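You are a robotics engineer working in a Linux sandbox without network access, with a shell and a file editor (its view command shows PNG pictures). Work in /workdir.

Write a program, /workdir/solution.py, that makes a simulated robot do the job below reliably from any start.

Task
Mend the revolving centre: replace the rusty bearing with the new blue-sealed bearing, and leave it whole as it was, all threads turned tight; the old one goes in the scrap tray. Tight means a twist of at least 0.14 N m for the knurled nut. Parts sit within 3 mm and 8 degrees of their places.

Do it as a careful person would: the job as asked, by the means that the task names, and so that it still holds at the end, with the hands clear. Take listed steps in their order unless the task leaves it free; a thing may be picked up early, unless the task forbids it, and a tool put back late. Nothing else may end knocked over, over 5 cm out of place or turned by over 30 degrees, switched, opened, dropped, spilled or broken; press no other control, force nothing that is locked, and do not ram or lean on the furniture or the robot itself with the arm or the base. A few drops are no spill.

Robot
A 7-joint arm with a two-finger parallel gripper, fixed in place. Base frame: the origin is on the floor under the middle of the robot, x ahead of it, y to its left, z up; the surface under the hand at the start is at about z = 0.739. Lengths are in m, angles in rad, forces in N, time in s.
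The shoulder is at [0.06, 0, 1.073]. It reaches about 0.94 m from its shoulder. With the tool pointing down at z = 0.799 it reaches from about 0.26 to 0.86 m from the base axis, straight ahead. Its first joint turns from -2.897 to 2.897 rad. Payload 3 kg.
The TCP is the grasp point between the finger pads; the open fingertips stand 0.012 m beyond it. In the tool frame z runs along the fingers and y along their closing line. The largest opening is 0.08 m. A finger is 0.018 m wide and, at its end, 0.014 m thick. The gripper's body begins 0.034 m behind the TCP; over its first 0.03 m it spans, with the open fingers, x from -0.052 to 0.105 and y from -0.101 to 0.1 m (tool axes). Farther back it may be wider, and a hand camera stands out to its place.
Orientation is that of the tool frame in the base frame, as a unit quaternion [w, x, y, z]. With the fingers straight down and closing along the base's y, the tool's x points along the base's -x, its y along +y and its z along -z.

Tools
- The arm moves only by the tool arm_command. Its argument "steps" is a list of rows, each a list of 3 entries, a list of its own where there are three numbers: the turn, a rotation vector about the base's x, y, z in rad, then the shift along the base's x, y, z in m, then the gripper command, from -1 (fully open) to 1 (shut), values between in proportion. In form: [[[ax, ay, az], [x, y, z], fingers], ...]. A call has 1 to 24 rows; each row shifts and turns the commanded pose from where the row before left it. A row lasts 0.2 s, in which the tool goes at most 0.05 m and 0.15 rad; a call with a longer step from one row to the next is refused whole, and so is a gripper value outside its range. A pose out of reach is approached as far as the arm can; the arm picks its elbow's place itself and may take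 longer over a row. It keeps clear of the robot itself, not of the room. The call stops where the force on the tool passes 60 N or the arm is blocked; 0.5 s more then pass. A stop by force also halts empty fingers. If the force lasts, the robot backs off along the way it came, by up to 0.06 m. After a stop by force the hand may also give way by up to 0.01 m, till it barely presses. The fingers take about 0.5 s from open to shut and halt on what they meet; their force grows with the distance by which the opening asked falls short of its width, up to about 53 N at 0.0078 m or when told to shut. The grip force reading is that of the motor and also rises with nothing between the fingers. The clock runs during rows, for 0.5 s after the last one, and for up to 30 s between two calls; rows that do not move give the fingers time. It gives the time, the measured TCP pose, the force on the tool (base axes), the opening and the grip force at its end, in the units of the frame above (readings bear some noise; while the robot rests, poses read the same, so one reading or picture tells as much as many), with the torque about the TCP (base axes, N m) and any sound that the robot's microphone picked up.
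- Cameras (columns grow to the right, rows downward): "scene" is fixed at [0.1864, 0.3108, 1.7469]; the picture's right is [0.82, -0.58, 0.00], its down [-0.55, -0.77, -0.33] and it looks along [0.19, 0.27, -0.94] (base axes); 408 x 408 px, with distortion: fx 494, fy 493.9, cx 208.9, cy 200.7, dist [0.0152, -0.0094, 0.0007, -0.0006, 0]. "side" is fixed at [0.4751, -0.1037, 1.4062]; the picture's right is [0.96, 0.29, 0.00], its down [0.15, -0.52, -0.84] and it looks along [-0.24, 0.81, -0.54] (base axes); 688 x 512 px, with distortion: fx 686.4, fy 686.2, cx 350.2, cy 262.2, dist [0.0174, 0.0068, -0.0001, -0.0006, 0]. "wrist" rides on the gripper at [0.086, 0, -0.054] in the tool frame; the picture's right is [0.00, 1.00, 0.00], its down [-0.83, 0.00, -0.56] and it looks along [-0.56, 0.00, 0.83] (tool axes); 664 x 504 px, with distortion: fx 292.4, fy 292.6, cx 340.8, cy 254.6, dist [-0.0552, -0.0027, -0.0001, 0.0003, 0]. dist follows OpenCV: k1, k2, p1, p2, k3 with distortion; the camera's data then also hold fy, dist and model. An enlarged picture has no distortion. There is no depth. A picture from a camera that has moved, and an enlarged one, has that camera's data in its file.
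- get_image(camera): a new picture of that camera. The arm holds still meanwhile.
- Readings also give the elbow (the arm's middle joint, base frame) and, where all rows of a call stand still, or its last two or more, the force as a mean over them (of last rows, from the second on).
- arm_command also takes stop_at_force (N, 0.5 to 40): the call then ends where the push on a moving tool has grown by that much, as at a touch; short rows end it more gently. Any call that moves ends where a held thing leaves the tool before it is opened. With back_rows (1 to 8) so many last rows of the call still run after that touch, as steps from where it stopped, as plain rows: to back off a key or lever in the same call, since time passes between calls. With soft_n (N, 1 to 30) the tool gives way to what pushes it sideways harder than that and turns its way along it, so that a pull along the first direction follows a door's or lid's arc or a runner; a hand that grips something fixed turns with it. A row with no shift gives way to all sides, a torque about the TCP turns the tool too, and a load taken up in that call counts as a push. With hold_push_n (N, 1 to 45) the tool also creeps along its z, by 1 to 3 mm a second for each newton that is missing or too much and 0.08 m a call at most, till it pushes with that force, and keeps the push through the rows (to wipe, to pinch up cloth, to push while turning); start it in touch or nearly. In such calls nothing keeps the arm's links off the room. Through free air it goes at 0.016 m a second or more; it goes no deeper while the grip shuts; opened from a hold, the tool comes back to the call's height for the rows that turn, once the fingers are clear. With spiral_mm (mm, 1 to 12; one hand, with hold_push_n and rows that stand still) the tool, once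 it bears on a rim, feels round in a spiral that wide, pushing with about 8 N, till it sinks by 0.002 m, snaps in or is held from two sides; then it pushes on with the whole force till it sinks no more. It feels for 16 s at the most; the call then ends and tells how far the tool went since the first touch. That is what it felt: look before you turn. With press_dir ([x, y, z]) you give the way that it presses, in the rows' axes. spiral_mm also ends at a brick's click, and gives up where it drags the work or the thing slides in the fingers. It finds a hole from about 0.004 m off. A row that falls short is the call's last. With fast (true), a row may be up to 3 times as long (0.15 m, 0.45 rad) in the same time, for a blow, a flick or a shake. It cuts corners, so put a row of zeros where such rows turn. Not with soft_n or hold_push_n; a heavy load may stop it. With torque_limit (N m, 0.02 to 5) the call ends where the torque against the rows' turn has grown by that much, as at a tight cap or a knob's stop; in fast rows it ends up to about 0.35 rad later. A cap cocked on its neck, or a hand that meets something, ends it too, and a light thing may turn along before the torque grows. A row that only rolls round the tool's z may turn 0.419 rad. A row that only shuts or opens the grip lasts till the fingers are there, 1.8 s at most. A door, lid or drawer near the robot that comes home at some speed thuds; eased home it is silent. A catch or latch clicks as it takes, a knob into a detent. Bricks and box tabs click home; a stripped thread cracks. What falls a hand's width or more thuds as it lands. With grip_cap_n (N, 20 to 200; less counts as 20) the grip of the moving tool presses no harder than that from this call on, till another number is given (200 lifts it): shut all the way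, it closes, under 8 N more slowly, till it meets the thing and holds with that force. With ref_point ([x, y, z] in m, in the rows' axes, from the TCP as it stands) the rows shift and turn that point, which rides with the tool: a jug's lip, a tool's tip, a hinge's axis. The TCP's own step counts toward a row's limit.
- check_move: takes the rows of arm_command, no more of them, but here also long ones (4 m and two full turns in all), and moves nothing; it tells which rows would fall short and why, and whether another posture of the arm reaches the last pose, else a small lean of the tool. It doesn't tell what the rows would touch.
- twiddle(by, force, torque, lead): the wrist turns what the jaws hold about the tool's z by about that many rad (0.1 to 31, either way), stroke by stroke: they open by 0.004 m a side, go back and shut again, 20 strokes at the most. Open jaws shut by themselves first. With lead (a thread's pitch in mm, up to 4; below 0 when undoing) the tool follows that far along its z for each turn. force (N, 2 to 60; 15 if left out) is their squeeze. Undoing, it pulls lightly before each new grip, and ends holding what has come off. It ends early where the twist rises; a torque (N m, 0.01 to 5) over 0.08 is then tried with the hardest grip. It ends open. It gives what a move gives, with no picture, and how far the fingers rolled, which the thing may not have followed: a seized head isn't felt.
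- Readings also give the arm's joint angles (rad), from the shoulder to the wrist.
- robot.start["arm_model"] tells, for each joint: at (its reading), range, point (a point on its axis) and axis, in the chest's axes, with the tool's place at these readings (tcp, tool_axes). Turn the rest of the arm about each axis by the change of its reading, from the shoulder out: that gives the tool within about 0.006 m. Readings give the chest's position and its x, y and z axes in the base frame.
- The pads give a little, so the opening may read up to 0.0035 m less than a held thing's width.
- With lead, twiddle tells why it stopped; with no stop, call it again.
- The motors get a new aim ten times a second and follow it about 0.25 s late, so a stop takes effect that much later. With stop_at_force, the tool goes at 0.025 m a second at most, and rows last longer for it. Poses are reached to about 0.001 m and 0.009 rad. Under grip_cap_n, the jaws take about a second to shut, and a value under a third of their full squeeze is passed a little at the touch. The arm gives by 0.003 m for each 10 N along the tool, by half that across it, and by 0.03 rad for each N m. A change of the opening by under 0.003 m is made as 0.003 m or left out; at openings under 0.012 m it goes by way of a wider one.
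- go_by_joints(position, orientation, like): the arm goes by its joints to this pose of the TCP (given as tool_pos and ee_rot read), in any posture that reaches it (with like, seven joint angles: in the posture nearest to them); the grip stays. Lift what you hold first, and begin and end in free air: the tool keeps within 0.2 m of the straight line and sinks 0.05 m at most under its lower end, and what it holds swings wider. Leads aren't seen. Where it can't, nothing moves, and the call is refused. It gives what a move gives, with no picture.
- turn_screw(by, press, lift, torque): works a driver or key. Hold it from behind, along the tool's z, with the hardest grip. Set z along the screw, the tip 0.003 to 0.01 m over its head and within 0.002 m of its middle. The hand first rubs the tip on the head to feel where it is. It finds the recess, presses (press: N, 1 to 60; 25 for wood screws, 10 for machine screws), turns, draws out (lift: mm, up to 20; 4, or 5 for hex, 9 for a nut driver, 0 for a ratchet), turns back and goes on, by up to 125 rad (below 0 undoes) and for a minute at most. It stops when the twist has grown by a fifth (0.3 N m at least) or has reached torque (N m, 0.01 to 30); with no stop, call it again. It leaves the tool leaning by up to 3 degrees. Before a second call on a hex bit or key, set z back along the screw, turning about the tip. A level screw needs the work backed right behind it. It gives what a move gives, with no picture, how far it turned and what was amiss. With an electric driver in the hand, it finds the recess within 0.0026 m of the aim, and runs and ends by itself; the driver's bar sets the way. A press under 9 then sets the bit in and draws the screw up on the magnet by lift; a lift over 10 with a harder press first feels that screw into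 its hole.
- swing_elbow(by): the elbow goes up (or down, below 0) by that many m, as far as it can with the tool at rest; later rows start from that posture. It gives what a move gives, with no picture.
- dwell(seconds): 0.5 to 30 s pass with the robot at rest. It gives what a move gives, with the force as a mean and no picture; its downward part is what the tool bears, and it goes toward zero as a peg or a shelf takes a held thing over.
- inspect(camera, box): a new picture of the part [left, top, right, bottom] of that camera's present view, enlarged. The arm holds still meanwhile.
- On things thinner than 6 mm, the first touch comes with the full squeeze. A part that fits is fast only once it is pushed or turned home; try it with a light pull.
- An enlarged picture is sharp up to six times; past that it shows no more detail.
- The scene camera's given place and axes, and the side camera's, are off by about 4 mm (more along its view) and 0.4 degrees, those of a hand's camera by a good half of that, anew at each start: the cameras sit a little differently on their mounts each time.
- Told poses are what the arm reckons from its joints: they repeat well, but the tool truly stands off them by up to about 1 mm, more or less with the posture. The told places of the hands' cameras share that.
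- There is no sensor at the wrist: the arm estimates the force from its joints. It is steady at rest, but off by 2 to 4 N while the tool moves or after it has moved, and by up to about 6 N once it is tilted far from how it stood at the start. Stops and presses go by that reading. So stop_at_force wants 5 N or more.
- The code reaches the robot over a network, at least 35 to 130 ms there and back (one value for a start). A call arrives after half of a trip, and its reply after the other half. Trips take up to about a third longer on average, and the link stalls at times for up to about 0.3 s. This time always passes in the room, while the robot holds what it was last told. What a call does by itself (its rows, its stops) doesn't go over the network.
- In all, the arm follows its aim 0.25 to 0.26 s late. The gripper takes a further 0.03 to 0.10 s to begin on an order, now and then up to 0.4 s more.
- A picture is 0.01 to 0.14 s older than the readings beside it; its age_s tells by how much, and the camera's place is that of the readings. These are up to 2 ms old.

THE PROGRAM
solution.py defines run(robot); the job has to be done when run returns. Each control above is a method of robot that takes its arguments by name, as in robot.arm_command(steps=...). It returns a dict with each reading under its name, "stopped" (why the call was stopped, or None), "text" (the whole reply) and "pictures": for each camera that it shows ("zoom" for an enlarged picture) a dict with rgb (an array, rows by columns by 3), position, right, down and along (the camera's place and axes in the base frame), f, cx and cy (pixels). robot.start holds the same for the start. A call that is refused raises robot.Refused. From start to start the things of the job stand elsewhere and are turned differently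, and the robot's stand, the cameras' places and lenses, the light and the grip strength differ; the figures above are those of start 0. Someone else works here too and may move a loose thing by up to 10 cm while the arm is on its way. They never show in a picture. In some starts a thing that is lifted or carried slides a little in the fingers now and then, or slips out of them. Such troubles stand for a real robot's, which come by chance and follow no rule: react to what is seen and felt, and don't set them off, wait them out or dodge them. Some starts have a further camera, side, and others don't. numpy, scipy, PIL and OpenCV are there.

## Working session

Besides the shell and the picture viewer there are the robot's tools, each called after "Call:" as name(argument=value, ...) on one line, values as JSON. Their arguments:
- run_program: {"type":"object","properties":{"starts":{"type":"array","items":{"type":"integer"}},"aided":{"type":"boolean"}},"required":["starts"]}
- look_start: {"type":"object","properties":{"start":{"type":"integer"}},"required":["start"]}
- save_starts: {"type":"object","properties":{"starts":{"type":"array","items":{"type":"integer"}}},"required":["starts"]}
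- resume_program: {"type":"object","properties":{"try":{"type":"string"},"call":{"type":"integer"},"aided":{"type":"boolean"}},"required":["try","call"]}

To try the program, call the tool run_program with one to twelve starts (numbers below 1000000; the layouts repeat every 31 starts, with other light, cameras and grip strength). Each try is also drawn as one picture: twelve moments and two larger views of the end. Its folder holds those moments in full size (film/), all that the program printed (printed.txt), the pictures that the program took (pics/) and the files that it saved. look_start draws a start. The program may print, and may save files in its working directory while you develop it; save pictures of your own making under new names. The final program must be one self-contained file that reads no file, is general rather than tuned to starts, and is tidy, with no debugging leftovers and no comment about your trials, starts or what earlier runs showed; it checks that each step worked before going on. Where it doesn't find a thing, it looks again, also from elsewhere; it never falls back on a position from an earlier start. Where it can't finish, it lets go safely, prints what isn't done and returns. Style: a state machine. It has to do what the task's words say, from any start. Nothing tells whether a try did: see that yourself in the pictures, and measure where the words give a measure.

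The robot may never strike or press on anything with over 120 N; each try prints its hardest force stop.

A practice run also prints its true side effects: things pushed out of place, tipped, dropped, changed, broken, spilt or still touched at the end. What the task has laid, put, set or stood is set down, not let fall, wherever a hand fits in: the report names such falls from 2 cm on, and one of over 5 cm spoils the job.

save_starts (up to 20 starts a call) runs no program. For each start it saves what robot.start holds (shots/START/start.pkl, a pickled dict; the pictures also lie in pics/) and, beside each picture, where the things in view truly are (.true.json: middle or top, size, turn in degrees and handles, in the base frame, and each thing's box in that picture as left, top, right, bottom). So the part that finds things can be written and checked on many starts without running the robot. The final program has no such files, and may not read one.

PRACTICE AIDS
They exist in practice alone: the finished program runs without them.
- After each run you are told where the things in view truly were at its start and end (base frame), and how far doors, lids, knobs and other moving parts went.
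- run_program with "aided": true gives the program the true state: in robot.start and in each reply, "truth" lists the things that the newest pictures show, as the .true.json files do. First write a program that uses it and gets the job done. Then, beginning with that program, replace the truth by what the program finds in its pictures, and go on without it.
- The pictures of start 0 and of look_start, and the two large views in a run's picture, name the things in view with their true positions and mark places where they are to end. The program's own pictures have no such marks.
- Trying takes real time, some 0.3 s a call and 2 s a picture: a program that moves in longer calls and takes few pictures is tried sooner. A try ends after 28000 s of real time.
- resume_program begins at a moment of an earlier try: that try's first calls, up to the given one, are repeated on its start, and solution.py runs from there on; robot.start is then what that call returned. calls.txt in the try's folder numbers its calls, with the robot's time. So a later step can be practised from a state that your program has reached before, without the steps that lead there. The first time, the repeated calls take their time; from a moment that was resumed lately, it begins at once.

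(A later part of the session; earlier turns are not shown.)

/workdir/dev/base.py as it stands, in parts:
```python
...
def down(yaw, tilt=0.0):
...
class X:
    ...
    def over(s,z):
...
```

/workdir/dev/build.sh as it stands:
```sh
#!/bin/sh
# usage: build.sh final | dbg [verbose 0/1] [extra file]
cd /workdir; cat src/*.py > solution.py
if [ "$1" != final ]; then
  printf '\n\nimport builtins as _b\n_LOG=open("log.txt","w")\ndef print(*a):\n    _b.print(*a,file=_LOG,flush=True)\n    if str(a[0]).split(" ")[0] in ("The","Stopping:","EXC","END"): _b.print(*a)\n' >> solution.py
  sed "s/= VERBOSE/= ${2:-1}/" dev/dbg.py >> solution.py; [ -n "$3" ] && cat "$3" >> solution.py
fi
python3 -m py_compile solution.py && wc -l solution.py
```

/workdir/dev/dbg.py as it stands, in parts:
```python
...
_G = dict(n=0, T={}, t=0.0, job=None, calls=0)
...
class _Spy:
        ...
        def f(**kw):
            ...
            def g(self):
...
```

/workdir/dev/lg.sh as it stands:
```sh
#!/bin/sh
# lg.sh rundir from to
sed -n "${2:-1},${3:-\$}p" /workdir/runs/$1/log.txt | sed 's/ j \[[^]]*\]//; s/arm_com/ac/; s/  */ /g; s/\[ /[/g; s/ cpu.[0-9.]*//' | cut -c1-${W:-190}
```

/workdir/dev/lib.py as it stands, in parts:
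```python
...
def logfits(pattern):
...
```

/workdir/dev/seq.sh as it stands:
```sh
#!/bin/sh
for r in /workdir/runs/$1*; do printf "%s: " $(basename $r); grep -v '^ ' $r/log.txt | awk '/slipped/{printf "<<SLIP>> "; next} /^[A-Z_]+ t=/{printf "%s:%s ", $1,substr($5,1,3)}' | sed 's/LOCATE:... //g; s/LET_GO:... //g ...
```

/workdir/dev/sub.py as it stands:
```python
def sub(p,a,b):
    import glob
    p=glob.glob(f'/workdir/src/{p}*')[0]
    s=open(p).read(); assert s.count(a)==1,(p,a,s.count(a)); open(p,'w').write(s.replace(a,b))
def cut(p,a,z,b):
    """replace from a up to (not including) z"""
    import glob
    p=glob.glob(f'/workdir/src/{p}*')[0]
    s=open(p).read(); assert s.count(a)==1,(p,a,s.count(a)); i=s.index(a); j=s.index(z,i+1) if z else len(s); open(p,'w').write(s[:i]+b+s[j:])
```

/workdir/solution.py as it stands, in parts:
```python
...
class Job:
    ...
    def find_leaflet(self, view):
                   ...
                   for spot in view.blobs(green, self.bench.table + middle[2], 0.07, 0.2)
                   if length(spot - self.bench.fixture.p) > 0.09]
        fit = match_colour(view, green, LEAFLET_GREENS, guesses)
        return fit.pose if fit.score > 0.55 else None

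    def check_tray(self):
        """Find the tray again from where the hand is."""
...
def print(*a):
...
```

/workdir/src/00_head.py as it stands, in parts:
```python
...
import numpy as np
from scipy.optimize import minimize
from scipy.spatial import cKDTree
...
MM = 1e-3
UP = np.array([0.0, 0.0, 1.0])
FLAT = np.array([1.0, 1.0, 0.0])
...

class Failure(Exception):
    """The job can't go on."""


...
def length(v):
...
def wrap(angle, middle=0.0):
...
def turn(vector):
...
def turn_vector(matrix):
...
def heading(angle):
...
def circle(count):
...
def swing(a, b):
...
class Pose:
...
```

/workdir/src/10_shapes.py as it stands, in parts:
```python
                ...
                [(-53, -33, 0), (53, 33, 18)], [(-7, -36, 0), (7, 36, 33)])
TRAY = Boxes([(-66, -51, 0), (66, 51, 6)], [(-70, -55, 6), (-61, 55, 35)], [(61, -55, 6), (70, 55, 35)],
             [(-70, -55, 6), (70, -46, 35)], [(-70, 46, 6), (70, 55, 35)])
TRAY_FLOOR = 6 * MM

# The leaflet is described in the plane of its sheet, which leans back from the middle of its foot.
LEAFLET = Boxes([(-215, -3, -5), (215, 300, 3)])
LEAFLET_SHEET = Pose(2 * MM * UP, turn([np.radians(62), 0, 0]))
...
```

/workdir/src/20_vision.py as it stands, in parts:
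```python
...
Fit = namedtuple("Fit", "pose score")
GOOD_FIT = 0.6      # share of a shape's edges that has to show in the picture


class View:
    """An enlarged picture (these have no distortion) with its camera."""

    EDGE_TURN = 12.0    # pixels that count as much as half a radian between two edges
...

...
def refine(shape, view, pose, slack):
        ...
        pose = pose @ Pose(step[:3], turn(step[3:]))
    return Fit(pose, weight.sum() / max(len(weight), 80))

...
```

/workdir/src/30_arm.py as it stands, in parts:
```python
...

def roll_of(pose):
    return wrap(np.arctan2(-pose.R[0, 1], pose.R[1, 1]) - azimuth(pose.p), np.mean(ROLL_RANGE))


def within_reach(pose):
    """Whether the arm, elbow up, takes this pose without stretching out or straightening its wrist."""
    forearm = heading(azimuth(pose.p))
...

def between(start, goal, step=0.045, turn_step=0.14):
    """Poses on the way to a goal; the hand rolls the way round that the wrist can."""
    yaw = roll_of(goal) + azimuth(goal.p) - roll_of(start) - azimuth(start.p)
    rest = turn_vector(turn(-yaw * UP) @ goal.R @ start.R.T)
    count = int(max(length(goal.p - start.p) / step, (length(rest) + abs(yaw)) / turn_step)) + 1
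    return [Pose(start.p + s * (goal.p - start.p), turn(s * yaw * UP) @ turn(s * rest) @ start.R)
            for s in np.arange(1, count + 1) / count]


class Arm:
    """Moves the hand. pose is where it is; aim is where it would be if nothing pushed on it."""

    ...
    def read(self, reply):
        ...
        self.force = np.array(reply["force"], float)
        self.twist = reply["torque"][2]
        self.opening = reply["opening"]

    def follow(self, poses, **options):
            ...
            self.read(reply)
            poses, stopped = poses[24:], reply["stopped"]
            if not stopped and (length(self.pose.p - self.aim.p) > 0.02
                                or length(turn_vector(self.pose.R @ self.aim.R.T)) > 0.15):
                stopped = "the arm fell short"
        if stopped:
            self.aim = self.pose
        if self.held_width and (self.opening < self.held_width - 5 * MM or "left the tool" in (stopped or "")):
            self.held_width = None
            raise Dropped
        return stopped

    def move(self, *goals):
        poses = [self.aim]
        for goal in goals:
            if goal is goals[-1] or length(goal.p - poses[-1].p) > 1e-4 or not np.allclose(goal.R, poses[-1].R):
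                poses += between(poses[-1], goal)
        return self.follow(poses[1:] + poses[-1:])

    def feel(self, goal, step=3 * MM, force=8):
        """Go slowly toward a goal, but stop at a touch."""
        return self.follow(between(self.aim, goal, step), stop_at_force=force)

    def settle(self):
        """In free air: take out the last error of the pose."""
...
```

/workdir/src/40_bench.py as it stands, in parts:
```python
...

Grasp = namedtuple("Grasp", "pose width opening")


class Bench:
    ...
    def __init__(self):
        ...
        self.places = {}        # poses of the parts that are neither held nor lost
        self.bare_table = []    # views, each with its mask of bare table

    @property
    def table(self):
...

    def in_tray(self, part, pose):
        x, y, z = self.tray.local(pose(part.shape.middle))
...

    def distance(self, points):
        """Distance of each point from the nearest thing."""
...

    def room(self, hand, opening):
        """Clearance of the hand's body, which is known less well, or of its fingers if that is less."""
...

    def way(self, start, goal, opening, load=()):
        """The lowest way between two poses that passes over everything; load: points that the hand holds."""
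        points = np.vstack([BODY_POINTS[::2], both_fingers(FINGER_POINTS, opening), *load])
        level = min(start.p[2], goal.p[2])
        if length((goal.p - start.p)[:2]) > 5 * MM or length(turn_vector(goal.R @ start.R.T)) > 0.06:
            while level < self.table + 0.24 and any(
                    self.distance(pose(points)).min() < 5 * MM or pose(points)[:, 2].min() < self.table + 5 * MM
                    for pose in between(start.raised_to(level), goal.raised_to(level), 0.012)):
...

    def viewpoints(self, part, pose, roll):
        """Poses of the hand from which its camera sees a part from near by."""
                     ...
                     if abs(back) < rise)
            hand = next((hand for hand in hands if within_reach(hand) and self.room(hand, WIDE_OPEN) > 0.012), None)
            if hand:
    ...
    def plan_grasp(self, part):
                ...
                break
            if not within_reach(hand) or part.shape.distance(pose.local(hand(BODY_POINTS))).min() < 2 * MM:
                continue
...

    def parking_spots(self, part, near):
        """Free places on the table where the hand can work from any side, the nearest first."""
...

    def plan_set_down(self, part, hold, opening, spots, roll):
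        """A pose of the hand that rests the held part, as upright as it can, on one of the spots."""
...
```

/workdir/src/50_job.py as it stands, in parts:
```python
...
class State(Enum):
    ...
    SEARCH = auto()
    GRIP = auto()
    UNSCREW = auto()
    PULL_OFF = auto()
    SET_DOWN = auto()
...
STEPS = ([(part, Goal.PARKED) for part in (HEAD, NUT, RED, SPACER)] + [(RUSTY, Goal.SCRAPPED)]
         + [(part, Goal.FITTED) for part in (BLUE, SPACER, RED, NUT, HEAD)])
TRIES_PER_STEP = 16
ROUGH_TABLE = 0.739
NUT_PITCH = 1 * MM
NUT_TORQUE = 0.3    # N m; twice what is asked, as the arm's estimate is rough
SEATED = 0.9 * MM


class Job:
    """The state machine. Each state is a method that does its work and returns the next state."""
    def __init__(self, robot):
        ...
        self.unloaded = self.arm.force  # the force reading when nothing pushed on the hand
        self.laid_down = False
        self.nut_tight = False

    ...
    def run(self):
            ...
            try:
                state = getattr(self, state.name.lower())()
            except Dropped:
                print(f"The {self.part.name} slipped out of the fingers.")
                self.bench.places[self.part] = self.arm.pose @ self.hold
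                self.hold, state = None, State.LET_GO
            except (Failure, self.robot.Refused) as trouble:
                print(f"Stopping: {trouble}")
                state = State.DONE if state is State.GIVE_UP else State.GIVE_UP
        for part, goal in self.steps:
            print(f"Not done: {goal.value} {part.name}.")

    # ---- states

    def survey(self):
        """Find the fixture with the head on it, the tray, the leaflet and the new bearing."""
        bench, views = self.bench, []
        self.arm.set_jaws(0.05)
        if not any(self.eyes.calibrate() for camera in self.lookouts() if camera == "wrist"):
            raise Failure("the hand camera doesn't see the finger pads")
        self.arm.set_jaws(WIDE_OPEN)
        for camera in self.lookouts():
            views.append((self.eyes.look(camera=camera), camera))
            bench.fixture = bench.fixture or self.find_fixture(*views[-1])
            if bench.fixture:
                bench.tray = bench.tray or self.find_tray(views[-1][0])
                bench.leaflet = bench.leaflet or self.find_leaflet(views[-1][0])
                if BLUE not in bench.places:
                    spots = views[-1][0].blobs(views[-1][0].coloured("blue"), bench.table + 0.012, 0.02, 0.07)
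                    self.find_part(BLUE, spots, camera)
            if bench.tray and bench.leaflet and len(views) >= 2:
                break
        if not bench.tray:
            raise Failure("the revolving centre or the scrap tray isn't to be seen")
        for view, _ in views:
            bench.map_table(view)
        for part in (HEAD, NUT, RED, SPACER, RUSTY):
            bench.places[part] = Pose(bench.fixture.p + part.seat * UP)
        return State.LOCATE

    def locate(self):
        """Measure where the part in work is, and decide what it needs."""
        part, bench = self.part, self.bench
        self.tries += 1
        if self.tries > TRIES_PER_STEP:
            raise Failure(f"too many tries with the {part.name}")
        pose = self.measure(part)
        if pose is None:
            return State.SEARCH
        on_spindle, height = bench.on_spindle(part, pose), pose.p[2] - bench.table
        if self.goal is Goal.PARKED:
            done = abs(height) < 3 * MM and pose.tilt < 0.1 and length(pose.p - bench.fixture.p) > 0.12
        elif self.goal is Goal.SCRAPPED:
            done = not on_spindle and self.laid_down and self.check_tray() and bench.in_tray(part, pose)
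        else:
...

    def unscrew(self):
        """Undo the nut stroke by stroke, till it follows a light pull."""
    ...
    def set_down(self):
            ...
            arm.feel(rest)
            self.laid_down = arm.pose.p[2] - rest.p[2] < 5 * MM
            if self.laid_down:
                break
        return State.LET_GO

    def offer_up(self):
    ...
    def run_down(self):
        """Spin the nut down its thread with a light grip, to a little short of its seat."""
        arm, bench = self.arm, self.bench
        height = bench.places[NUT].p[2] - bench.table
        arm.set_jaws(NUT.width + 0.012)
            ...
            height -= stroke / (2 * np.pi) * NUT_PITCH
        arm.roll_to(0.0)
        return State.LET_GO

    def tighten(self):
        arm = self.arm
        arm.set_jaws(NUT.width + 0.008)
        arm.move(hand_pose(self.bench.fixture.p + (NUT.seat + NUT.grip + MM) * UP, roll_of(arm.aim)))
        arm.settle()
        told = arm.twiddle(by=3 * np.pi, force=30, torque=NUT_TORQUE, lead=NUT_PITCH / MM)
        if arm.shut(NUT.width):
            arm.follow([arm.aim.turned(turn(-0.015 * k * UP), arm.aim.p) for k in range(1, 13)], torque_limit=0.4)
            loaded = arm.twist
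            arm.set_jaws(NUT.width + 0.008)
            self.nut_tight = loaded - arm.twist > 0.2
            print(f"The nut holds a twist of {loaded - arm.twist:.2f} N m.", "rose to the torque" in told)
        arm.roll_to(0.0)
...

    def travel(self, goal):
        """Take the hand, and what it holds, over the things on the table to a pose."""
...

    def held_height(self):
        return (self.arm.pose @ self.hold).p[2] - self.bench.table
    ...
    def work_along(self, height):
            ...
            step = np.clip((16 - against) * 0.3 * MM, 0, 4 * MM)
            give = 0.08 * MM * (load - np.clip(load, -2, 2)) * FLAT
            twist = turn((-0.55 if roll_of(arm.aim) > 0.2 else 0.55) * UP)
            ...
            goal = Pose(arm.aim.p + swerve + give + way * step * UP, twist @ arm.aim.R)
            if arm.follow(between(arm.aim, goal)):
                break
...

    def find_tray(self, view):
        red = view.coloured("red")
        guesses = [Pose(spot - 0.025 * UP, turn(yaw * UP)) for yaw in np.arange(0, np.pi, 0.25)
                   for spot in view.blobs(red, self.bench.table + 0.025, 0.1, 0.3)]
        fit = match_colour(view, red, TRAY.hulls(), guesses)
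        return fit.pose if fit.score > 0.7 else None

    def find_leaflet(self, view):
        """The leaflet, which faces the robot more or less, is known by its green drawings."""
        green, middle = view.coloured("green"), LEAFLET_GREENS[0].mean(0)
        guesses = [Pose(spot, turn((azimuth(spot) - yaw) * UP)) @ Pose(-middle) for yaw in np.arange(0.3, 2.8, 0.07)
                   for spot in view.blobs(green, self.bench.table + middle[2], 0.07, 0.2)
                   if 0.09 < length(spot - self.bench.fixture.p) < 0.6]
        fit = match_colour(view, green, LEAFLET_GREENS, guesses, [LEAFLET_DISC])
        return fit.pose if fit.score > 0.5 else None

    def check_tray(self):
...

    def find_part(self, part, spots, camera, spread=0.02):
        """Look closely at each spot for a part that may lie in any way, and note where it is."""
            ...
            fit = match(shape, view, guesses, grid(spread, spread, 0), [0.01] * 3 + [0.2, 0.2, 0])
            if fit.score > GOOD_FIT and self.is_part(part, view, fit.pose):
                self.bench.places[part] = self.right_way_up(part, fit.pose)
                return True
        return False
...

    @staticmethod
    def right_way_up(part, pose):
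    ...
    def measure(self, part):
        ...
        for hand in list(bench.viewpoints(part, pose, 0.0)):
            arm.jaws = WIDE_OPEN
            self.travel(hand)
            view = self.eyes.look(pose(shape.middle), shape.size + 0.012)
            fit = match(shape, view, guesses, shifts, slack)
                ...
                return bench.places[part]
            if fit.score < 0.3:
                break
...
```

View /workdir/m.png

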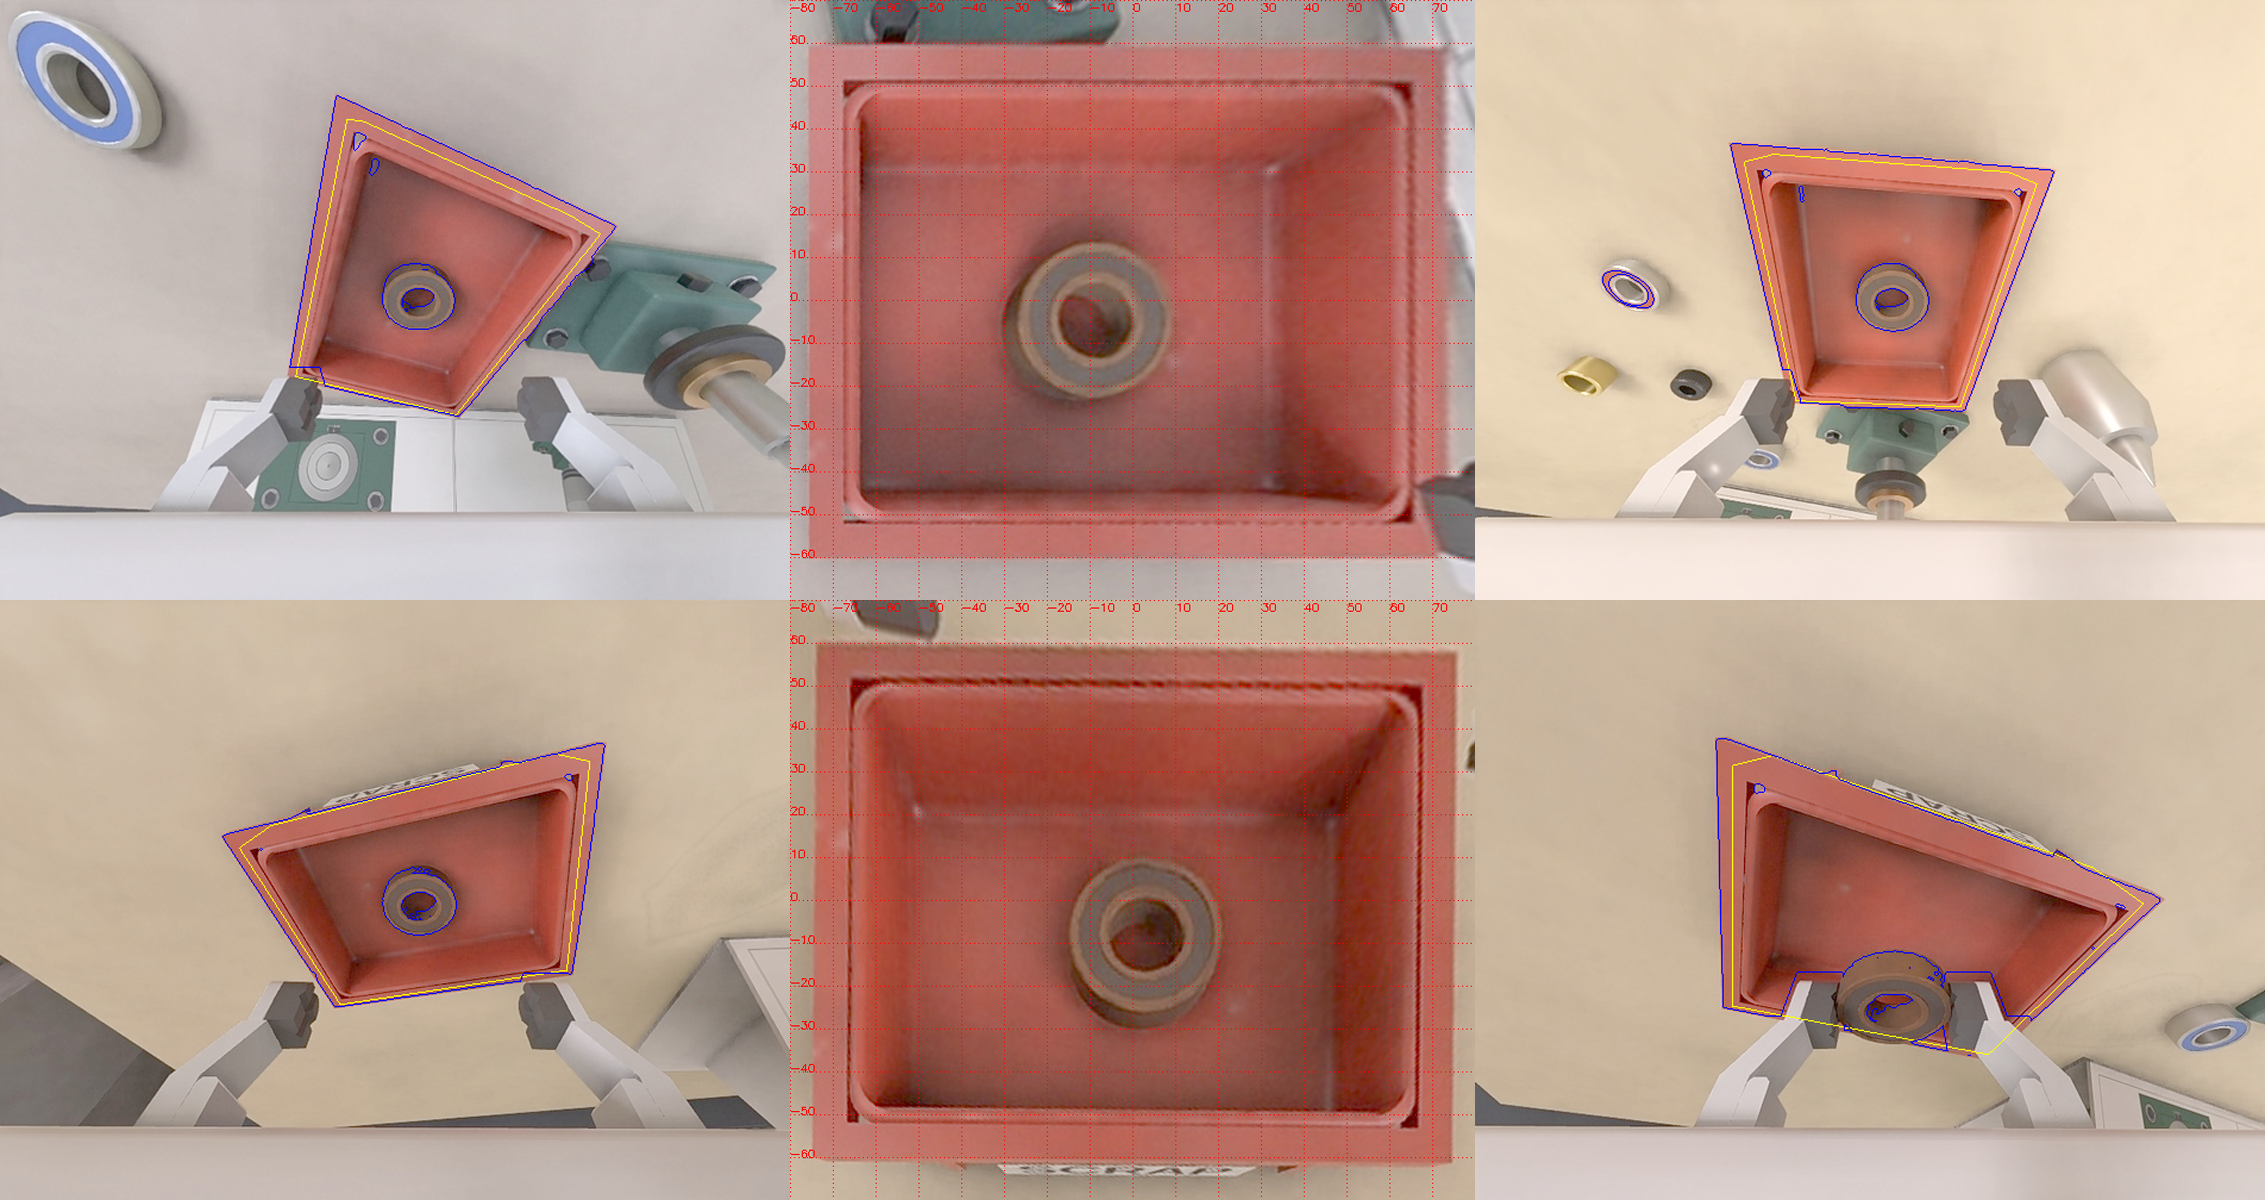

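```bash
cd /workdir && cp -r src /tmp/src_v1
python3 - <<'E'
import sys; sys.path.insert(0,'dev')
from sub import *
sub('00','''class Failure(''','''class Blocked(Exception):
    """The arm has met something, or can't reach where it was sent."""


class Failure(''')
sub('00','from scipy.optimize','from scipy.linalg import eigvalsh\nfrom scipy.optimize')
cut('10','TRAY = Boxes','TRAY_FLOOR','''TRAY = Boxes([(-68, -53, 0), (68, 53, 6)], [(-74, -59, 6), (-63, 59, 35)], [(63, -59, 6), (74, 59, 35)],
             [(-74, -59, 6), (74, -48, 35)], [(-74, 48, 6), (74, 59, 35)])
TRAY_HULL = np.vstack(Boxes([(-68, -53, 0), (68, 53, 6)], [(-75, -60, 33), (75, 60, 35)]).hulls())
''')
sub('10','LEAFLET = Boxes([(-215, -3, -5), (215, 300, 3)])','LEAFLET = Boxes([(-213, -2, -5), (213, 300, 2)])')
# score: worst direction
sub('20','''    return Fit(pose, weight.sum() / max(len(weight), 80))''','''    return Fit(pose, eigvalsh(normals.T * weight @ normals, normals.T @ normals + np.eye(2))[0])''')
sub('20','GOOD_FIT = 0.6      # share of a shape\'s edges that has to show in the picture','GOOD_FIT = 0.5      # share of a shape\'s edges, of whatever direction, that has to show in the picture')
cut('30','def roll_of','def within_reach','''def roll_of(pose):
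    closing = swing(pose.axis, -UP) @ pose.R[:, 1]
    return wrap(np.arctan2(-closing[0], closing[1]) - azimuth(pose.p), np.mean(ROLL_RANGE))


''')
cut('30','def between','class Arm','''def between(start, goal, step=0.045, turn_step=0.14):
    """Poses on the way to a goal; the hand leans over evenly and rolls the way round that the wrist can."""
    lean, last_lean = (turn_vector(swing(-UP, pose.axis)) for pose in (start, goal))
    yaw = roll_of(goal) + azimuth(goal.p) - roll_of(start) - azimuth(start.p)
    count = int(max(length(goal.p - start.p) / step, (length(last_lean - lean) + abs(yaw)) / turn_step)) + 1
    return [Pose(start.p + s * (goal.p - start.p),
                 turn(lean + s * (last_lean - lean)) @ turn(s * yaw * UP) @ turn(-lean) @ start.R)
            for s in np.arange(1, count + 1) / count]


''')
sub('30','''        self.twist = reply["torque"][2]
''','')
cut('30','            poses, stopped = poses[24:]','    def move(','''            poses, stopped = poses[24:], reply["stopped"]
            if not stopped and "out of reach" in reply["text"] and length(self.pose.p - self.aim.p) > 3 * MM:
                stopped = "out of reach"
        if stopped:
            self.aim = self.pose
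        self.check_hold(stopped)
        return stopped

    def check_hold(self, stopped):
        if self.held_width and (self.opening < self.held_width - 5 * MM or "left the tool" in (stopped or "")):
            self.held_width = None
            raise Dropped

    def go_by_joints(self, goal):
        """In free air: go to a pose with the elbow up."""
        x, y, z, w = Rotation.from_matrix(goal.R).as_quat().tolist()
        like = [float(azimuth(goal.p)), 0.1, 0.0, 2.0, 0.0, 1.0, -float(roll_of(goal))]
        reply = self.robot.go_by_joints(position=goal.p.tolist(), orientation=[w, x, y, z], like=like)
        self.read(reply)
        self.aim = self.pose
        self.check_hold(reply["stopped"])

''')
sub('30','''                poses += between(poses[-1], goal)''','''                poses += between(poses[-1], goal, 0.025 if self.held_width else 0.045)''')
sub('30','def between(start, goal, step=0.045,','def between(start, goal, step,')

sub('40','''        self.bare_table = []    # views, each with its mask of bare table
''','''        self.bare_table = []    # views, each with its mask of bare table
        self.too_far = []       # poses that the arm has failed to reach
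''')
sub('40','''    def way(self''','''    def reachable(self, hand):
        return within_reach(hand) and not any(
            length((hand.p - pose.p)[:2]) < 0.01 and length(turn_vector(hand.R @ pose.R.T)) < 0.08
            for pose in self.too_far)

    def way(self''')
s=open('src/40_bench.py').read(); s=s.replace('if within_reach(hand)','if self.reachable(hand)').replace('if not within_reach(hand)','if not self.reachable(hand)'); open('src/40_bench.py','w').write(s)
sub('40','''        level = min(start.p[2], goal.p[2])
''','''        level = min(start.p[2], goal.p[2])
        if length((goal.p - start.p)[:2]) > 0.05:
            level = max(level, self.table + OVER_PARTS)
''')
sub('40','''Grasp = namedtuple("Grasp", "pose width opening")
''','''Grasp = namedtuple("Grasp", "pose width opening")
OVER_PARTS = 0.1    # height of the TCP at which the fingers clear any part that stands on the table
''')
cut('40','    def parking_spots','    def plan_set_down','''    def plan_drag(self, part):
        """A pose of the open hand with the edge of a fingertip in a part's bore, and a shift to more room."""
        pose = self.places.pop(part)
        middle = pose(part.shape.middle)
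        top = middle * FLAT + pose(part.shape.hulls()[0])[:, 2].max() * UP
        hooks = [hand_pose(top, roll, lean) @ Pose([9 * MM * np.sign(lean), side * (WIDE_OPEN / 2 + 7 * MM), -FINGERTIP])
                 for roll, lean, side in product(np.arange(*ROLL_RANGE, 0.2), (-0.35, -0.22, 0.22, 0.35), (-1, 1))]

        def room(hand):
            return min(self.room(hand, WIDE_OPEN), 0.01) if self.reachable(hand) else -1.0

        def ease(shift):
            gaps = self.distance(np.linspace(middle, middle + shift, 6))
            if gaps[1:].min() < min(gaps[0], part.shape.radius):
                return -1.0
            return min(gaps[-1], 0.08) - max(0.0, length((middle + shift - SHOULDER)[:2]) - 0.76)

        hooks = sorted((hook for hook in hooks if room(hook) > MM), key=room, reverse=True)
        shifts = sorted((shift for shift in 0.05 * circle(16) if ease(shift) > ease(0 * shift)), key=ease, reverse=True)
        plan = next(((hook, shift) for shift, hook in product(shifts, hooks[:20])
                     if all(room(hook.shifted(share * shift)) > MM for share in (1, 0.66, 0.33))), None)
        self.places[part] = pose
        return plan

    def bare_share(self, spots, radius):
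        """For each spot, how much of the table round it has been seen bare."""
        patch = spots[:, None] + radius * np.vstack([circle(16), 0.5 * circle(8), np.zeros(3)])
        return np.any([view.lookup(mask, patch) for view, mask in self.bare_table], 0).mean(1)

    def parking_spots(self, part, near):
        """Free places on the table where the hand can work from any side, near and roomy ones first."""
        spots = self.fixture.p + grid(0.4, 0.4, 0, 0.02)
        reach = length((spots - SHOULDER)[:, :2])
        free = (self.bare_share(spots, 0.05) == 1) & (0.45 < reach) & (reach < 0.73)
        free &= length(spots - self.fixture.p) > 0.145
        free &= self.distance(spots + 0.01 * UP) > part.shape.radius + 0.045
        for other, pose in self.places.items():
            if HEAD in (part, other):
                free &= length((spots - pose.p)[:, :2]) > 0.15
        if part is HEAD:
            free &= length(spots - self.tray.p) > 0.16
        spots = spots[free]
        return spots[np.argsort(length((spots - near)[:, :2]) - 0.3 * self.bare_share(spots, 0.2))]

''')

sub('50','''    GRIP = auto()
''','''    GRIP = auto()
    DRAG = auto()
''')
sub('50','''for part in (BLUE, SPACER, RED, NUT, HEAD)])''','''for part in (BLUE, SPACER, RED, NUT, HEAD)] + [(RUSTY, Goal.SCRAPPED)])''')
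sub('50','SEATED = 0.9 * MM','SEATED = 1.3 * MM')
sub('50','TRIES_PER_STEP = 16','TRIES_PER_STEP = 20')
cut('50','                self.bench.places[self.part] = self.arm.pose @ self.hold\n                self.hold, state','            except (Failure','''                self.bench.places[self.part] = self.bench.landing(self.part, self.arm.pose @ self.hold)
                self.hold, state = None, State.LET_GO
            except Blocked:
                state = State.DONE if state is State.GIVE_UP else State.SEARCH
''')
sub('50','''        for part, goal in self.steps:
''','''        for part, goal in dict.fromkeys(self.steps):
''')
sub('40','''    def distance(self, points):''','''    def landing(self, part, pose):
        """Where a part comes to rest if it falls straight down."""
        if length((pose.p - self.fixture.p)[:2]) < 8 * MM:
            rest = part.seat if part in (HEAD, SPACER) else min(part.free, pose.p[2] - self.table)
            return Pose(self.fixture.p + rest * UP)
        return Pose(pose.p * FLAT + self.table * UP)

    def distance(self, points):''')
cut('50','    def survey','    def unscrew','''    def survey(self):
        """Find the fixture with the head on it, the tray, the leaflet and the new bearing."""
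        bench = self.bench
        self.arm.set_jaws(0.05)
        if not any(self.eyes.calibrate() for camera in self.lookouts() if camera == "wrist"):
            raise Failure("the hand camera doesn't see the finger pads")
        self.arm.set_jaws(WIDE_OPEN)
        for camera in self.lookouts():
            view = self.eyes.look(camera=camera)
            bench.fixture = bench.fixture or self.find_fixture(view, camera)
            if bench.fixture is None:
                continue
            for part in (HEAD, NUT, RED, SPACER, RUSTY):
                bench.places[part] = Pose(bench.fixture.p + part.seat * UP)
            bench.tray = bench.tray or self.find_tray(view)
            bench.leaflet = bench.leaflet or self.find_leaflet(view)
            spots = bench.strays(view)
            if BLUE not in bench.places:
                self.find_lying(BLUE, spots, camera)
            if bench.tray and bench.leaflet and BLUE in bench.places and len(bench.bare_table) >= 2:
                break
        if bench.tray is None:
            raise Failure("the revolving centre or the scrap tray isn't to be seen")
        return State.LOCATE

    def locate(self):
        """Measure where the part in work is, and decide what it needs."""
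        part, bench = self.part, self.bench
        self.count_try()
        before = bench.places.get(part)
        pose = self.measure(part)
        if pose is None:
            return State.SEARCH
        height = pose.p[2] - bench.table
        if self.goal is Goal.PARKED:
            done = abs(height) < 3 * MM and pose.tilt < 0.1 and length(pose.p - bench.fixture.p) > 0.12
        elif self.goal is Goal.SCRAPPED:
            done = part in self.laid_down and self.check_tray() and bench.in_tray(part, pose)
        else:
            done = bench.on_seat(part, pose) and height < part.seat + SEATED
            if part is NUT and bench.on_seat(part, pose) and not (done and self.nut_tight):
                if height < part.seat + SEATED:
                    return State.TIGHTEN
                if self.last_work is not State.RUN_DOWN or before.p[2] - pose.p[2] > 0.5 * MM:
                    return State.RUN_DOWN
        if not done:
            return State.GRIP
        self.steps.pop(0)
        self.tries, self.last_seen = 0, None
        return State.LOCATE if self.steps else State.WITHDRAW

    def search(self):
        """Look over the table, from one place after another, for the part in work and whatever has moved."""
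        part, bench = self.part, self.bench
        self.count_try()
        unchecked = [other for other, pose in bench.places.items() if not bench.on_spindle(other, pose)]
        near = bench.fixture.p if self.last_seen is None else self.last_seen
        for camera in self.lookouts():
            view = self.eyes.look(camera=camera)
            if camera == "wrist":
                bench.tray = self.find_tray(view) or bench.tray
                bench.leaflet = self.find_leaflet(view) or bench.leaflet
            spots = sorted(bench.strays(view), key=lambda spot: length(spot - near))[:8]
            found = (self.hold or part in bench.places or self.find_on_spindle(part, camera)
                     or self.find_lying(part, spots, camera) or self.find_lying(part, bench.nooks(), camera))
            unchecked = [other for other in unchecked
                         if not self.find_lying(other, [bench.places[other](other.shape.middle), *spots], camera)]
            if found:
                return State.SET_DOWN if self.hold else State.LOCATE
        raise Failure(f"the {part.name} isn't to be found")

    def grip(self):
        part, arm, bench = self.part, self.arm, self.bench
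        pose, grasp = bench.places[part], bench.plan_grasp(part)
        if grasp is None:
            return State.DRAG
        self.travel(grasp.pose.shifted(0.022 * UP), grasp.opening)
        arm.settle()
        if arm.feel(grasp.pose, 5 * MM) and length(arm.pose.p - grasp.pose.p) > 2.5 * MM:
            self.let_go()
            return State.SEARCH
        self.laid_down.discard(part)
        self.unloaded = arm.force
        if not arm.shut(grasp.width):
            return State.LET_GO
        self.hold = arm.pose.inverse() @ bench.places.pop(part)
        if not self.measure_hold():
            return State.LET_GO
        if bench.on_spindle(part, pose):
            if part is NUT:
                return State.UNSCREW
            return State.PRESS_HOME if self.goal is Goal.FITTED and bench.on_seat(part, pose) else State.PULL_OFF
        return State.OFFER_UP if self.goal is Goal.FITTED and self.held_square() else State.SET_DOWN

    def drag(self):
        """Draw a part that the fingers can't get round out into the open with one fingertip."""
        part, arm, bench = self.part, self.arm, self.bench
        plan = bench.plan_drag(part)
        if plan is None:
            raise Failure(f"the hand can't get at the {part.name}")
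        hook, shift = plan
        self.travel(hook.shifted(0.012 * UP), WIDE_OPEN)
        arm.settle()
        arm.feel(hook.shifted(-4.5 * MM * UP), 2 * MM)
        start = arm.pose
        arm.feel(arm.aim.shifted(shift), 5 * MM, 15)
        bench.places[part] = bench.places[part].shifted((arm.pose.p - start.p) * FLAT)
        return State.LET_GO

''')
sub('50','''        self.laid_down = False
        self.nut_tight''','''        self.last_work = None   # the state that had the hand on a part last
        self.laid_down = set()  # the parts that were set down, not let fall
        self.nut_tight''')
sub('50','''                state = getattr(self, state.name.lower())()
''','''                previous, state = state, getattr(self, state.name.lower())()
                if state is State.LET_GO:
                    self.last_work = previous
''')
sub('50','''    # ---- states
''','''    def count_try(self):
        self.tries += 1
        if self.tries > TRIES_PER_STEP:
            raise Failure(f"too many tries with the {self.part.name}")

    # ---- states
''')
sub('50','''            self.laid_down = arm.pose.p[2] - rest.p[2] < 5 * MM
            if self.laid_down:
                break
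        return State.LET_GO
''','''            if arm.pose.p[2] - rest.p[2] < 6 * MM:
                self.laid_down.add(part)
                return State.LET_GO
        return State.SEARCH
''')
sub('40','''    def in_tray(''','''    def on_seat(self, part, pose):
        """Whether a part sits square on the spindle, at the start of its seat or farther down."""
        return self.on_spindle(part, pose) and pose.tilt < 0.1 and pose.p[2] < self.table + part.free + 1.5 * MM

    def in_tray(''')
sub('40','''    def viewpoints(''','''    def nooks(self):
        """Places in the tray and round the fixture, where a part doesn't stand out from the table."""
        return [*self.tray(np.array(list(product((-35, 0, 35), (-18, 18), [12]))) * MM),
                *self.fixture(([65, 55, 0] * circle(10) + 15 * UP) * MM)]

    def viewpoints(''')
cut('50','        told = arm.twiddle','        arm.roll_to(0.0)\n        return State.LET_GO\n\n    def let_go','''        told = arm.twiddle(by=3 * np.pi, force=30, torque=NUT_TORQUE, lead=NUT_PITCH / MM)
        self.nut_tight = False
        if "rose to the torque" in told and arm.shut(NUT.width):
            further = [arm.aim.turned(turn(-0.01 * k * UP), arm.aim.p) for k in range(1, 21)]
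            self.nut_tight = "torque grew" in (arm.follow(further, torque_limit=NUT_TORQUE) or "")
        arm.set_jaws(NUT.width + 0.012)
''')
sub('50','''    def tighten(self):
''','''    def tighten(self):
        """Turn the nut home, then try with a new grip whether it really holds the twist."""
''')
cut('50','    def travel(','    def held_height','''    def travel(self, goal, opening=None):
        """Take the hand, and what it holds, over the things on the table to a pose. It feels its way down."""
        arm, bench = self.arm, self.bench
        arm.jaws = opening or arm.jaws
        *way, over, _ = bench.way(arm.aim, goal, opening or arm.opening, self.load())
        low = goal.raised_to(min(over.p[2], bench.table + OVER_PARTS))
        stopped = arm.move(*way, over, low) or low.p[2] > goal.p[2] and arm.feel(goal, 5 * MM, 12)
        if stopped == "out of reach":
            bench.too_far.append(goal)
        if stopped:
            raise Blocked

    def lookouts(self):
        """Stand the arm so that a camera has the table in view, and name it; in one way after another."""
        arm, bench = self.arm, self.bench
        scene = View(self.eyes.lenses["scene"])
        middle = azimuth(bench.fixture.p if bench.fixture else scene.on_level(scene.middle, ROUGH_TABLE))
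        for camera, reach, aside, roll in LOOKOUTS:
            hand = hand_pose(SHOULDER + reach * heading(middle + aside) - 0.015 * UP, roll)
            if bench.fixture and arm.pose.p[2] < hand.p[2] - 0.03:
                arm.move(*bench.way(arm.aim, hand, arm.opening, self.load()))
            arm.go_by_joints(hand)
            yield camera

    def load(self):
        return [self.hold(self.part.shape.hulls()[0])] if self.hold else []

''')
sub('50','''ROUGH_TABLE = 0.739
''','''ROUGH_TABLE = 0.739
# The camera to use; the hand's reach, its angle from the direction of the work, and its roll.
LOOKOUTS = [("wrist", 0.55, -0.1, 0.0), ("wrist", 0.55, 0.3, -0.3), ("scene", 0.45, 0.8, 0.0),
            ("wrist", 0.42, 0.0, 0.0), ("wrist", 0.7, -0.25, 1.3), ("wrist", 0.7, 0.25, -1.3)]
''')
sub('50','''            if arm.follow(between(arm.aim, goal)):''','''            if arm.follow(between(arm.aim, goal, 0.01)):''')
sub('50','give = 0.08 * MM * (load - np.clip(load, -2, 2)) * FLAT','give = 0.08 * MM * (load - np.clip(load, -4, 4)) * FLAT')
cut('50','    def find_tray','    def find_leaflet','''    def find_tray(self, view):
        red = view.coloured("red")
        spots = view.blobs(red, self.bench.table + 0.03, 0.1, 0.3)
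        for _ in range(2):
            guesses = [Pose(spot * FLAT + self.bench.table * UP, turn(yaw * UP))
                       for spot, yaw in product(spots, np.arange(0, np.pi, 0.25))]
            fit = match_colour(view, red, [TRAY_HULL], guesses)
            spots = [fit.pose.p] if fit.pose else []
        return fit.pose if fit.score > 0.65 else None

''')
sub('50','''                   if 0.09 < length(spot - self.bench.fixture.p) < 0.6]
        fit = match_colour(view, green, LEAFLET_GREENS, guesses, [LEAFLET_DISC])
        return fit.pose if fit.score > 0.5 else None
''','''                   if length(spot - self.bench.fixture.p) > 0.09]
        guesses = [guess for guess in guesses if view.lookup(view.bright, guess(LEAFLET_WHITES)).mean() > 0.3]
        fit = match_colour(view, green, LEAFLET_GREENS, guesses, [LEAFLET_DISC])
        return fit.pose if fit.score > 0.5 else None
''')
sub('50','''        guesses = [guess for guess in guesses if view.lookup(view.bright, guess(LEAFLET_WHITES)).mean() > 0.3]
''','')
sub('50','if length(spot - self.bench.fixture.p) > 0.09]','if 0.09 < length(spot - self.bench.fixture.p) < 0.38]')
cut('50','    def find_part','    @staticmethod','''    def find_lying(self, part, spots, camera):
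        """Look closely at one spot after another for a part that may lie in any way."""
        shape = part.shape
        poses = [Pose(np.zeros(3), swing(UP, axis)) @ Pose(-shape.middle) for axis in leaning_axes(part, 90)]
        levels = [self.bench.table - pose(shape.hulls()[0])[:, 2].min() for pose in poses]
        for spot in spots:
            if self.eyes.box(camera, spot, shape.size):
                view = self.eyes.look(spot, shape.size + 0.022, camera)
                guesses = [pose.shifted(view.on_level(view.project(spot), z)) for pose, z in zip(poses, levels)]
                if self.accept(part, view, match(shape, view, guesses, grid(0.024, 0.024, 0), LOOSE)):
                    return True
        return False

    def find_on_spindle(self, part, camera):
        """Look for a part anywhere along the spindle, square or askew."""
        shape, half = part.shape, (NUT.seat + NUT.shape.height - part.seat) / 2
        middle = self.bench.fixture.p + (part.seat + half) * UP + shape.middle
        view = self.eyes.look(middle, shape.size + half + 0.005, camera)
        guesses = [Pose(middle, swing(UP, axis)) @ Pose(-shape.middle) for axis in leaning_axes(part, 15)]
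        return self.accept(part, view, match(shape.on_shaft(), view, guesses, grid(0.006, 0.006, half), LOOSE))

    def accept(self, part, view, fit):
        """Note a part's place if the fit is good, is in a possible place and has the right colour."""
        shape, pose, bench = part.shape, fit.pose, self.bench
        face = shape.height * (pose.local(view.camera.p)[2] > 0) * UP
        blue = view.lookup(view.coloured("blue"), pose(0.75 * shape.radius * circle(24) + face)).mean()
        good = fit.score > GOOD_FIT and bench.possible(part, pose) and (blue > 0.2) == (part is BLUE)
        if good:
            bench.places[part] = self.right_way_up(part, pose)
        return good

''')
sub('40','''    def room(''','''    def possible(self, part, pose):
        """Whether a part can be at rest in this pose: on the table or against something, not inside it."""
        points = pose(part.shape.hulls()[0])
        over_table = points[:, 2].min() - self.table
        near_spindle = length((pose(part.shape.middle) - self.fixture.p)[:2]) < 0.015
        if near_spindle:
            return part.seat - 0.015 < over_table < 0.13
        return -0.015 < over_table < 0.015 or 0 < over_table < 0.06 and self.distance(points).min() < 0.01

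    def room(''')
sub('20','''

class View:''','''
LOOSE = [0.01, 0.01, 0.01, 0.2, 0.2, 0.0]


class View:''')
sub('50','''class Job:''','''def leaning_axes(part, most):
    """Directions, up to so many degrees from the vertical, close enough together to find a part by."""
    tilts = np.radians([tilt for tilt in (15, 30, 50, 70, 90) if tilt <= most])
    return [UP] + [np.sin(tilt) * out + np.cos(tilt) * UP for tilt in tilts
                   for out in circle(int(np.sin(tilt) * (72 if part is HEAD else 30)) + 2)]


class Job:''')
sub('50','''            arm.jaws = WIDE_OPEN
            self.travel(hand)
''','''            self.travel(hand, WIDE_OPEN)
''')
sub('50','''            if fit.score > GOOD_FIT and self.is_part(part, view, fit.pose):
                bench.places[part] = self.right_way_up(part, fit.pose)
                if first_look''','''            if self.accept(part, view, fit):
                if first_look''')
sub('50','''        arm, bench = self.arm, self.bench
        pose = bench.places.get(part)''','''        bench = self.bench
        pose = bench.places.get(part)''')
sub('50','if fit.score < 0.3:','if fit.score < 0.25:')
E
cat > dev/drop.py <<'E'


# ---- development: deliberate drops
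import random as _rnd
_follow = Arm.follow
_D = dict(left=None, n=0, rng=None, per={})
def _follow2(s, poses, **o):
    j = _G['job']
    if _D['rng'] is None: _D['rng'] = _rnd.Random(str(s.robot.start['tool_pos']) + 'SEED')
    st = [f.name for f in _tb.extract_stack()]
    if s.held_width and j.hold and ('travel' in st or 'pull_off' in st and 'feel' in st) and len(poses) > 3 and j.part.name.split()[0] in WHICH:
        key = (j.part.name, j.goal)
        if not _D['per'].get(key) and _D['rng'].random() < (PROB if 'move' in st else PROB * 0.2):
            _D['per'][key] = 1
            k = _D['rng'].randint(1, min(len(poses), 20) - 2); rows = []
            for i, p in enumerate(poses[:k + 3]):
                rows.append([turn_vector(p.R @ s.aim.R.T).round(6).tolist(), (p.p - s.aim.p).round(6).tolist(), 1 - 2 * float(s.jaws if i < k else s.held_width + 0.008) / WIDE_OPEN]); s.aim = p
            s.read(s.robot.arm_command(steps=rows)); s.aim = s.pose; s.held_width = None
            raise Dropped
    return _follow(s, poses, **o)
Arm.follow = _follow2
E
cat > dev/twist.py <<'E'


_tight = Job.tighten
def _tight2(s):
    r = _tight(s); a = s.arm
    if s.nut_tight and a.shut(NUT.width):
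        a.follow([a.aim.turned(turn(-0.015 * k * UP), a.aim.p) for k in range(1, 9)])
        t1 = s.robot.dwell(seconds=0.5)['torque'][2]; y1 = s.eyes.look() and _G['T']['knurled nut']['yaw']
        a.set_jaws(NUT.width + 0.012); print('The residual twist %.2f' % (t1 - s.robot.dwell(seconds=0.5)['torque'][2]), 'yaw', y1)
    return r
Job.tighten = _tight2
_tw = Arm.twiddle
def _tw2(s, **o):
    r = _tw(s, **o); _G['job'].eyes.look(); print('The yaw after twiddle', _G['T']['knurled nut']['yaw']); return r
Arm.twiddle = _tw2
E
dev/build.sh dbg 1 dev/twist.py; cat > /tmp/p2.py <<'E'
import sys; sys.path.insert(0,'dev')
from lib import *
for st in (17,):
    T={t['name']:t for c in ('scene','side','wrist') if os.path.exists(f'shots/{st}/pics/000_{c}.true.json') for t in json.load(open(f'shots/{st}/pics/000_{c}.true.json'))['things']}
    h=T['centre head']; z=h['foot_top_z'][0]-.067; b=Bench(); b.fixture=Pose([*h['centre'][:2],z],turn(UP*np.radians(h['yaw'])))
    s=T['scrap']; b.tray=Pose([*s['top'][:2],z],turn(UP*np.radians(s['yaw']))); b.places[BLUE]=Pose([*T['blue-sealed bearing']['centre'][:2],z])
    for i in range(3):
        t=time.time(); g=b.plan_grasp(BLUE); print('grasp',g and (roll_of(g.pose),np.arcsin(g.pose.R[2,0])),time.time()-t)
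        if g: break
        d=b.plan_drag(BLUE); print(d and (roll_of(d[0]),np.arcsin(d[0].R[2,0]),b.fixture.local(d[0].p)*1e3,d[1]@b.fixture.R*1e3),time.time()-t)
        b.places[BLUE]=b.places[BLUE].shifted(d[1])
E
python3 /tmp/p2.py
```

```text
1458 solution.py
grasp None 1.068925142288208
(np.float64(-0.1441809614406957), np.float64(-0.35000000000000026), array([35.88, 90.2 , 26.55]), array([49.31,  8.25,  0.  ])) 1.2294895648956299
grasp (np.float64(-0.19968847517576127), np.float64(-0.2999999999999999)) 1.229201316833496Traceback (most recent call last):
  File "<stdin>", line 399, in <module>
  File "/workdir/dev/sub.py", line 4, in sub
    s=open(p).read(); assert s.count(a)==1,(p,a,s.count(a)); open(p,'w').write(s.replace(a,b))
                             ^^^^^^^^^^^^^
AssertionError: ('/workdir/src/40_bench.py', '    def room(', 2)
```

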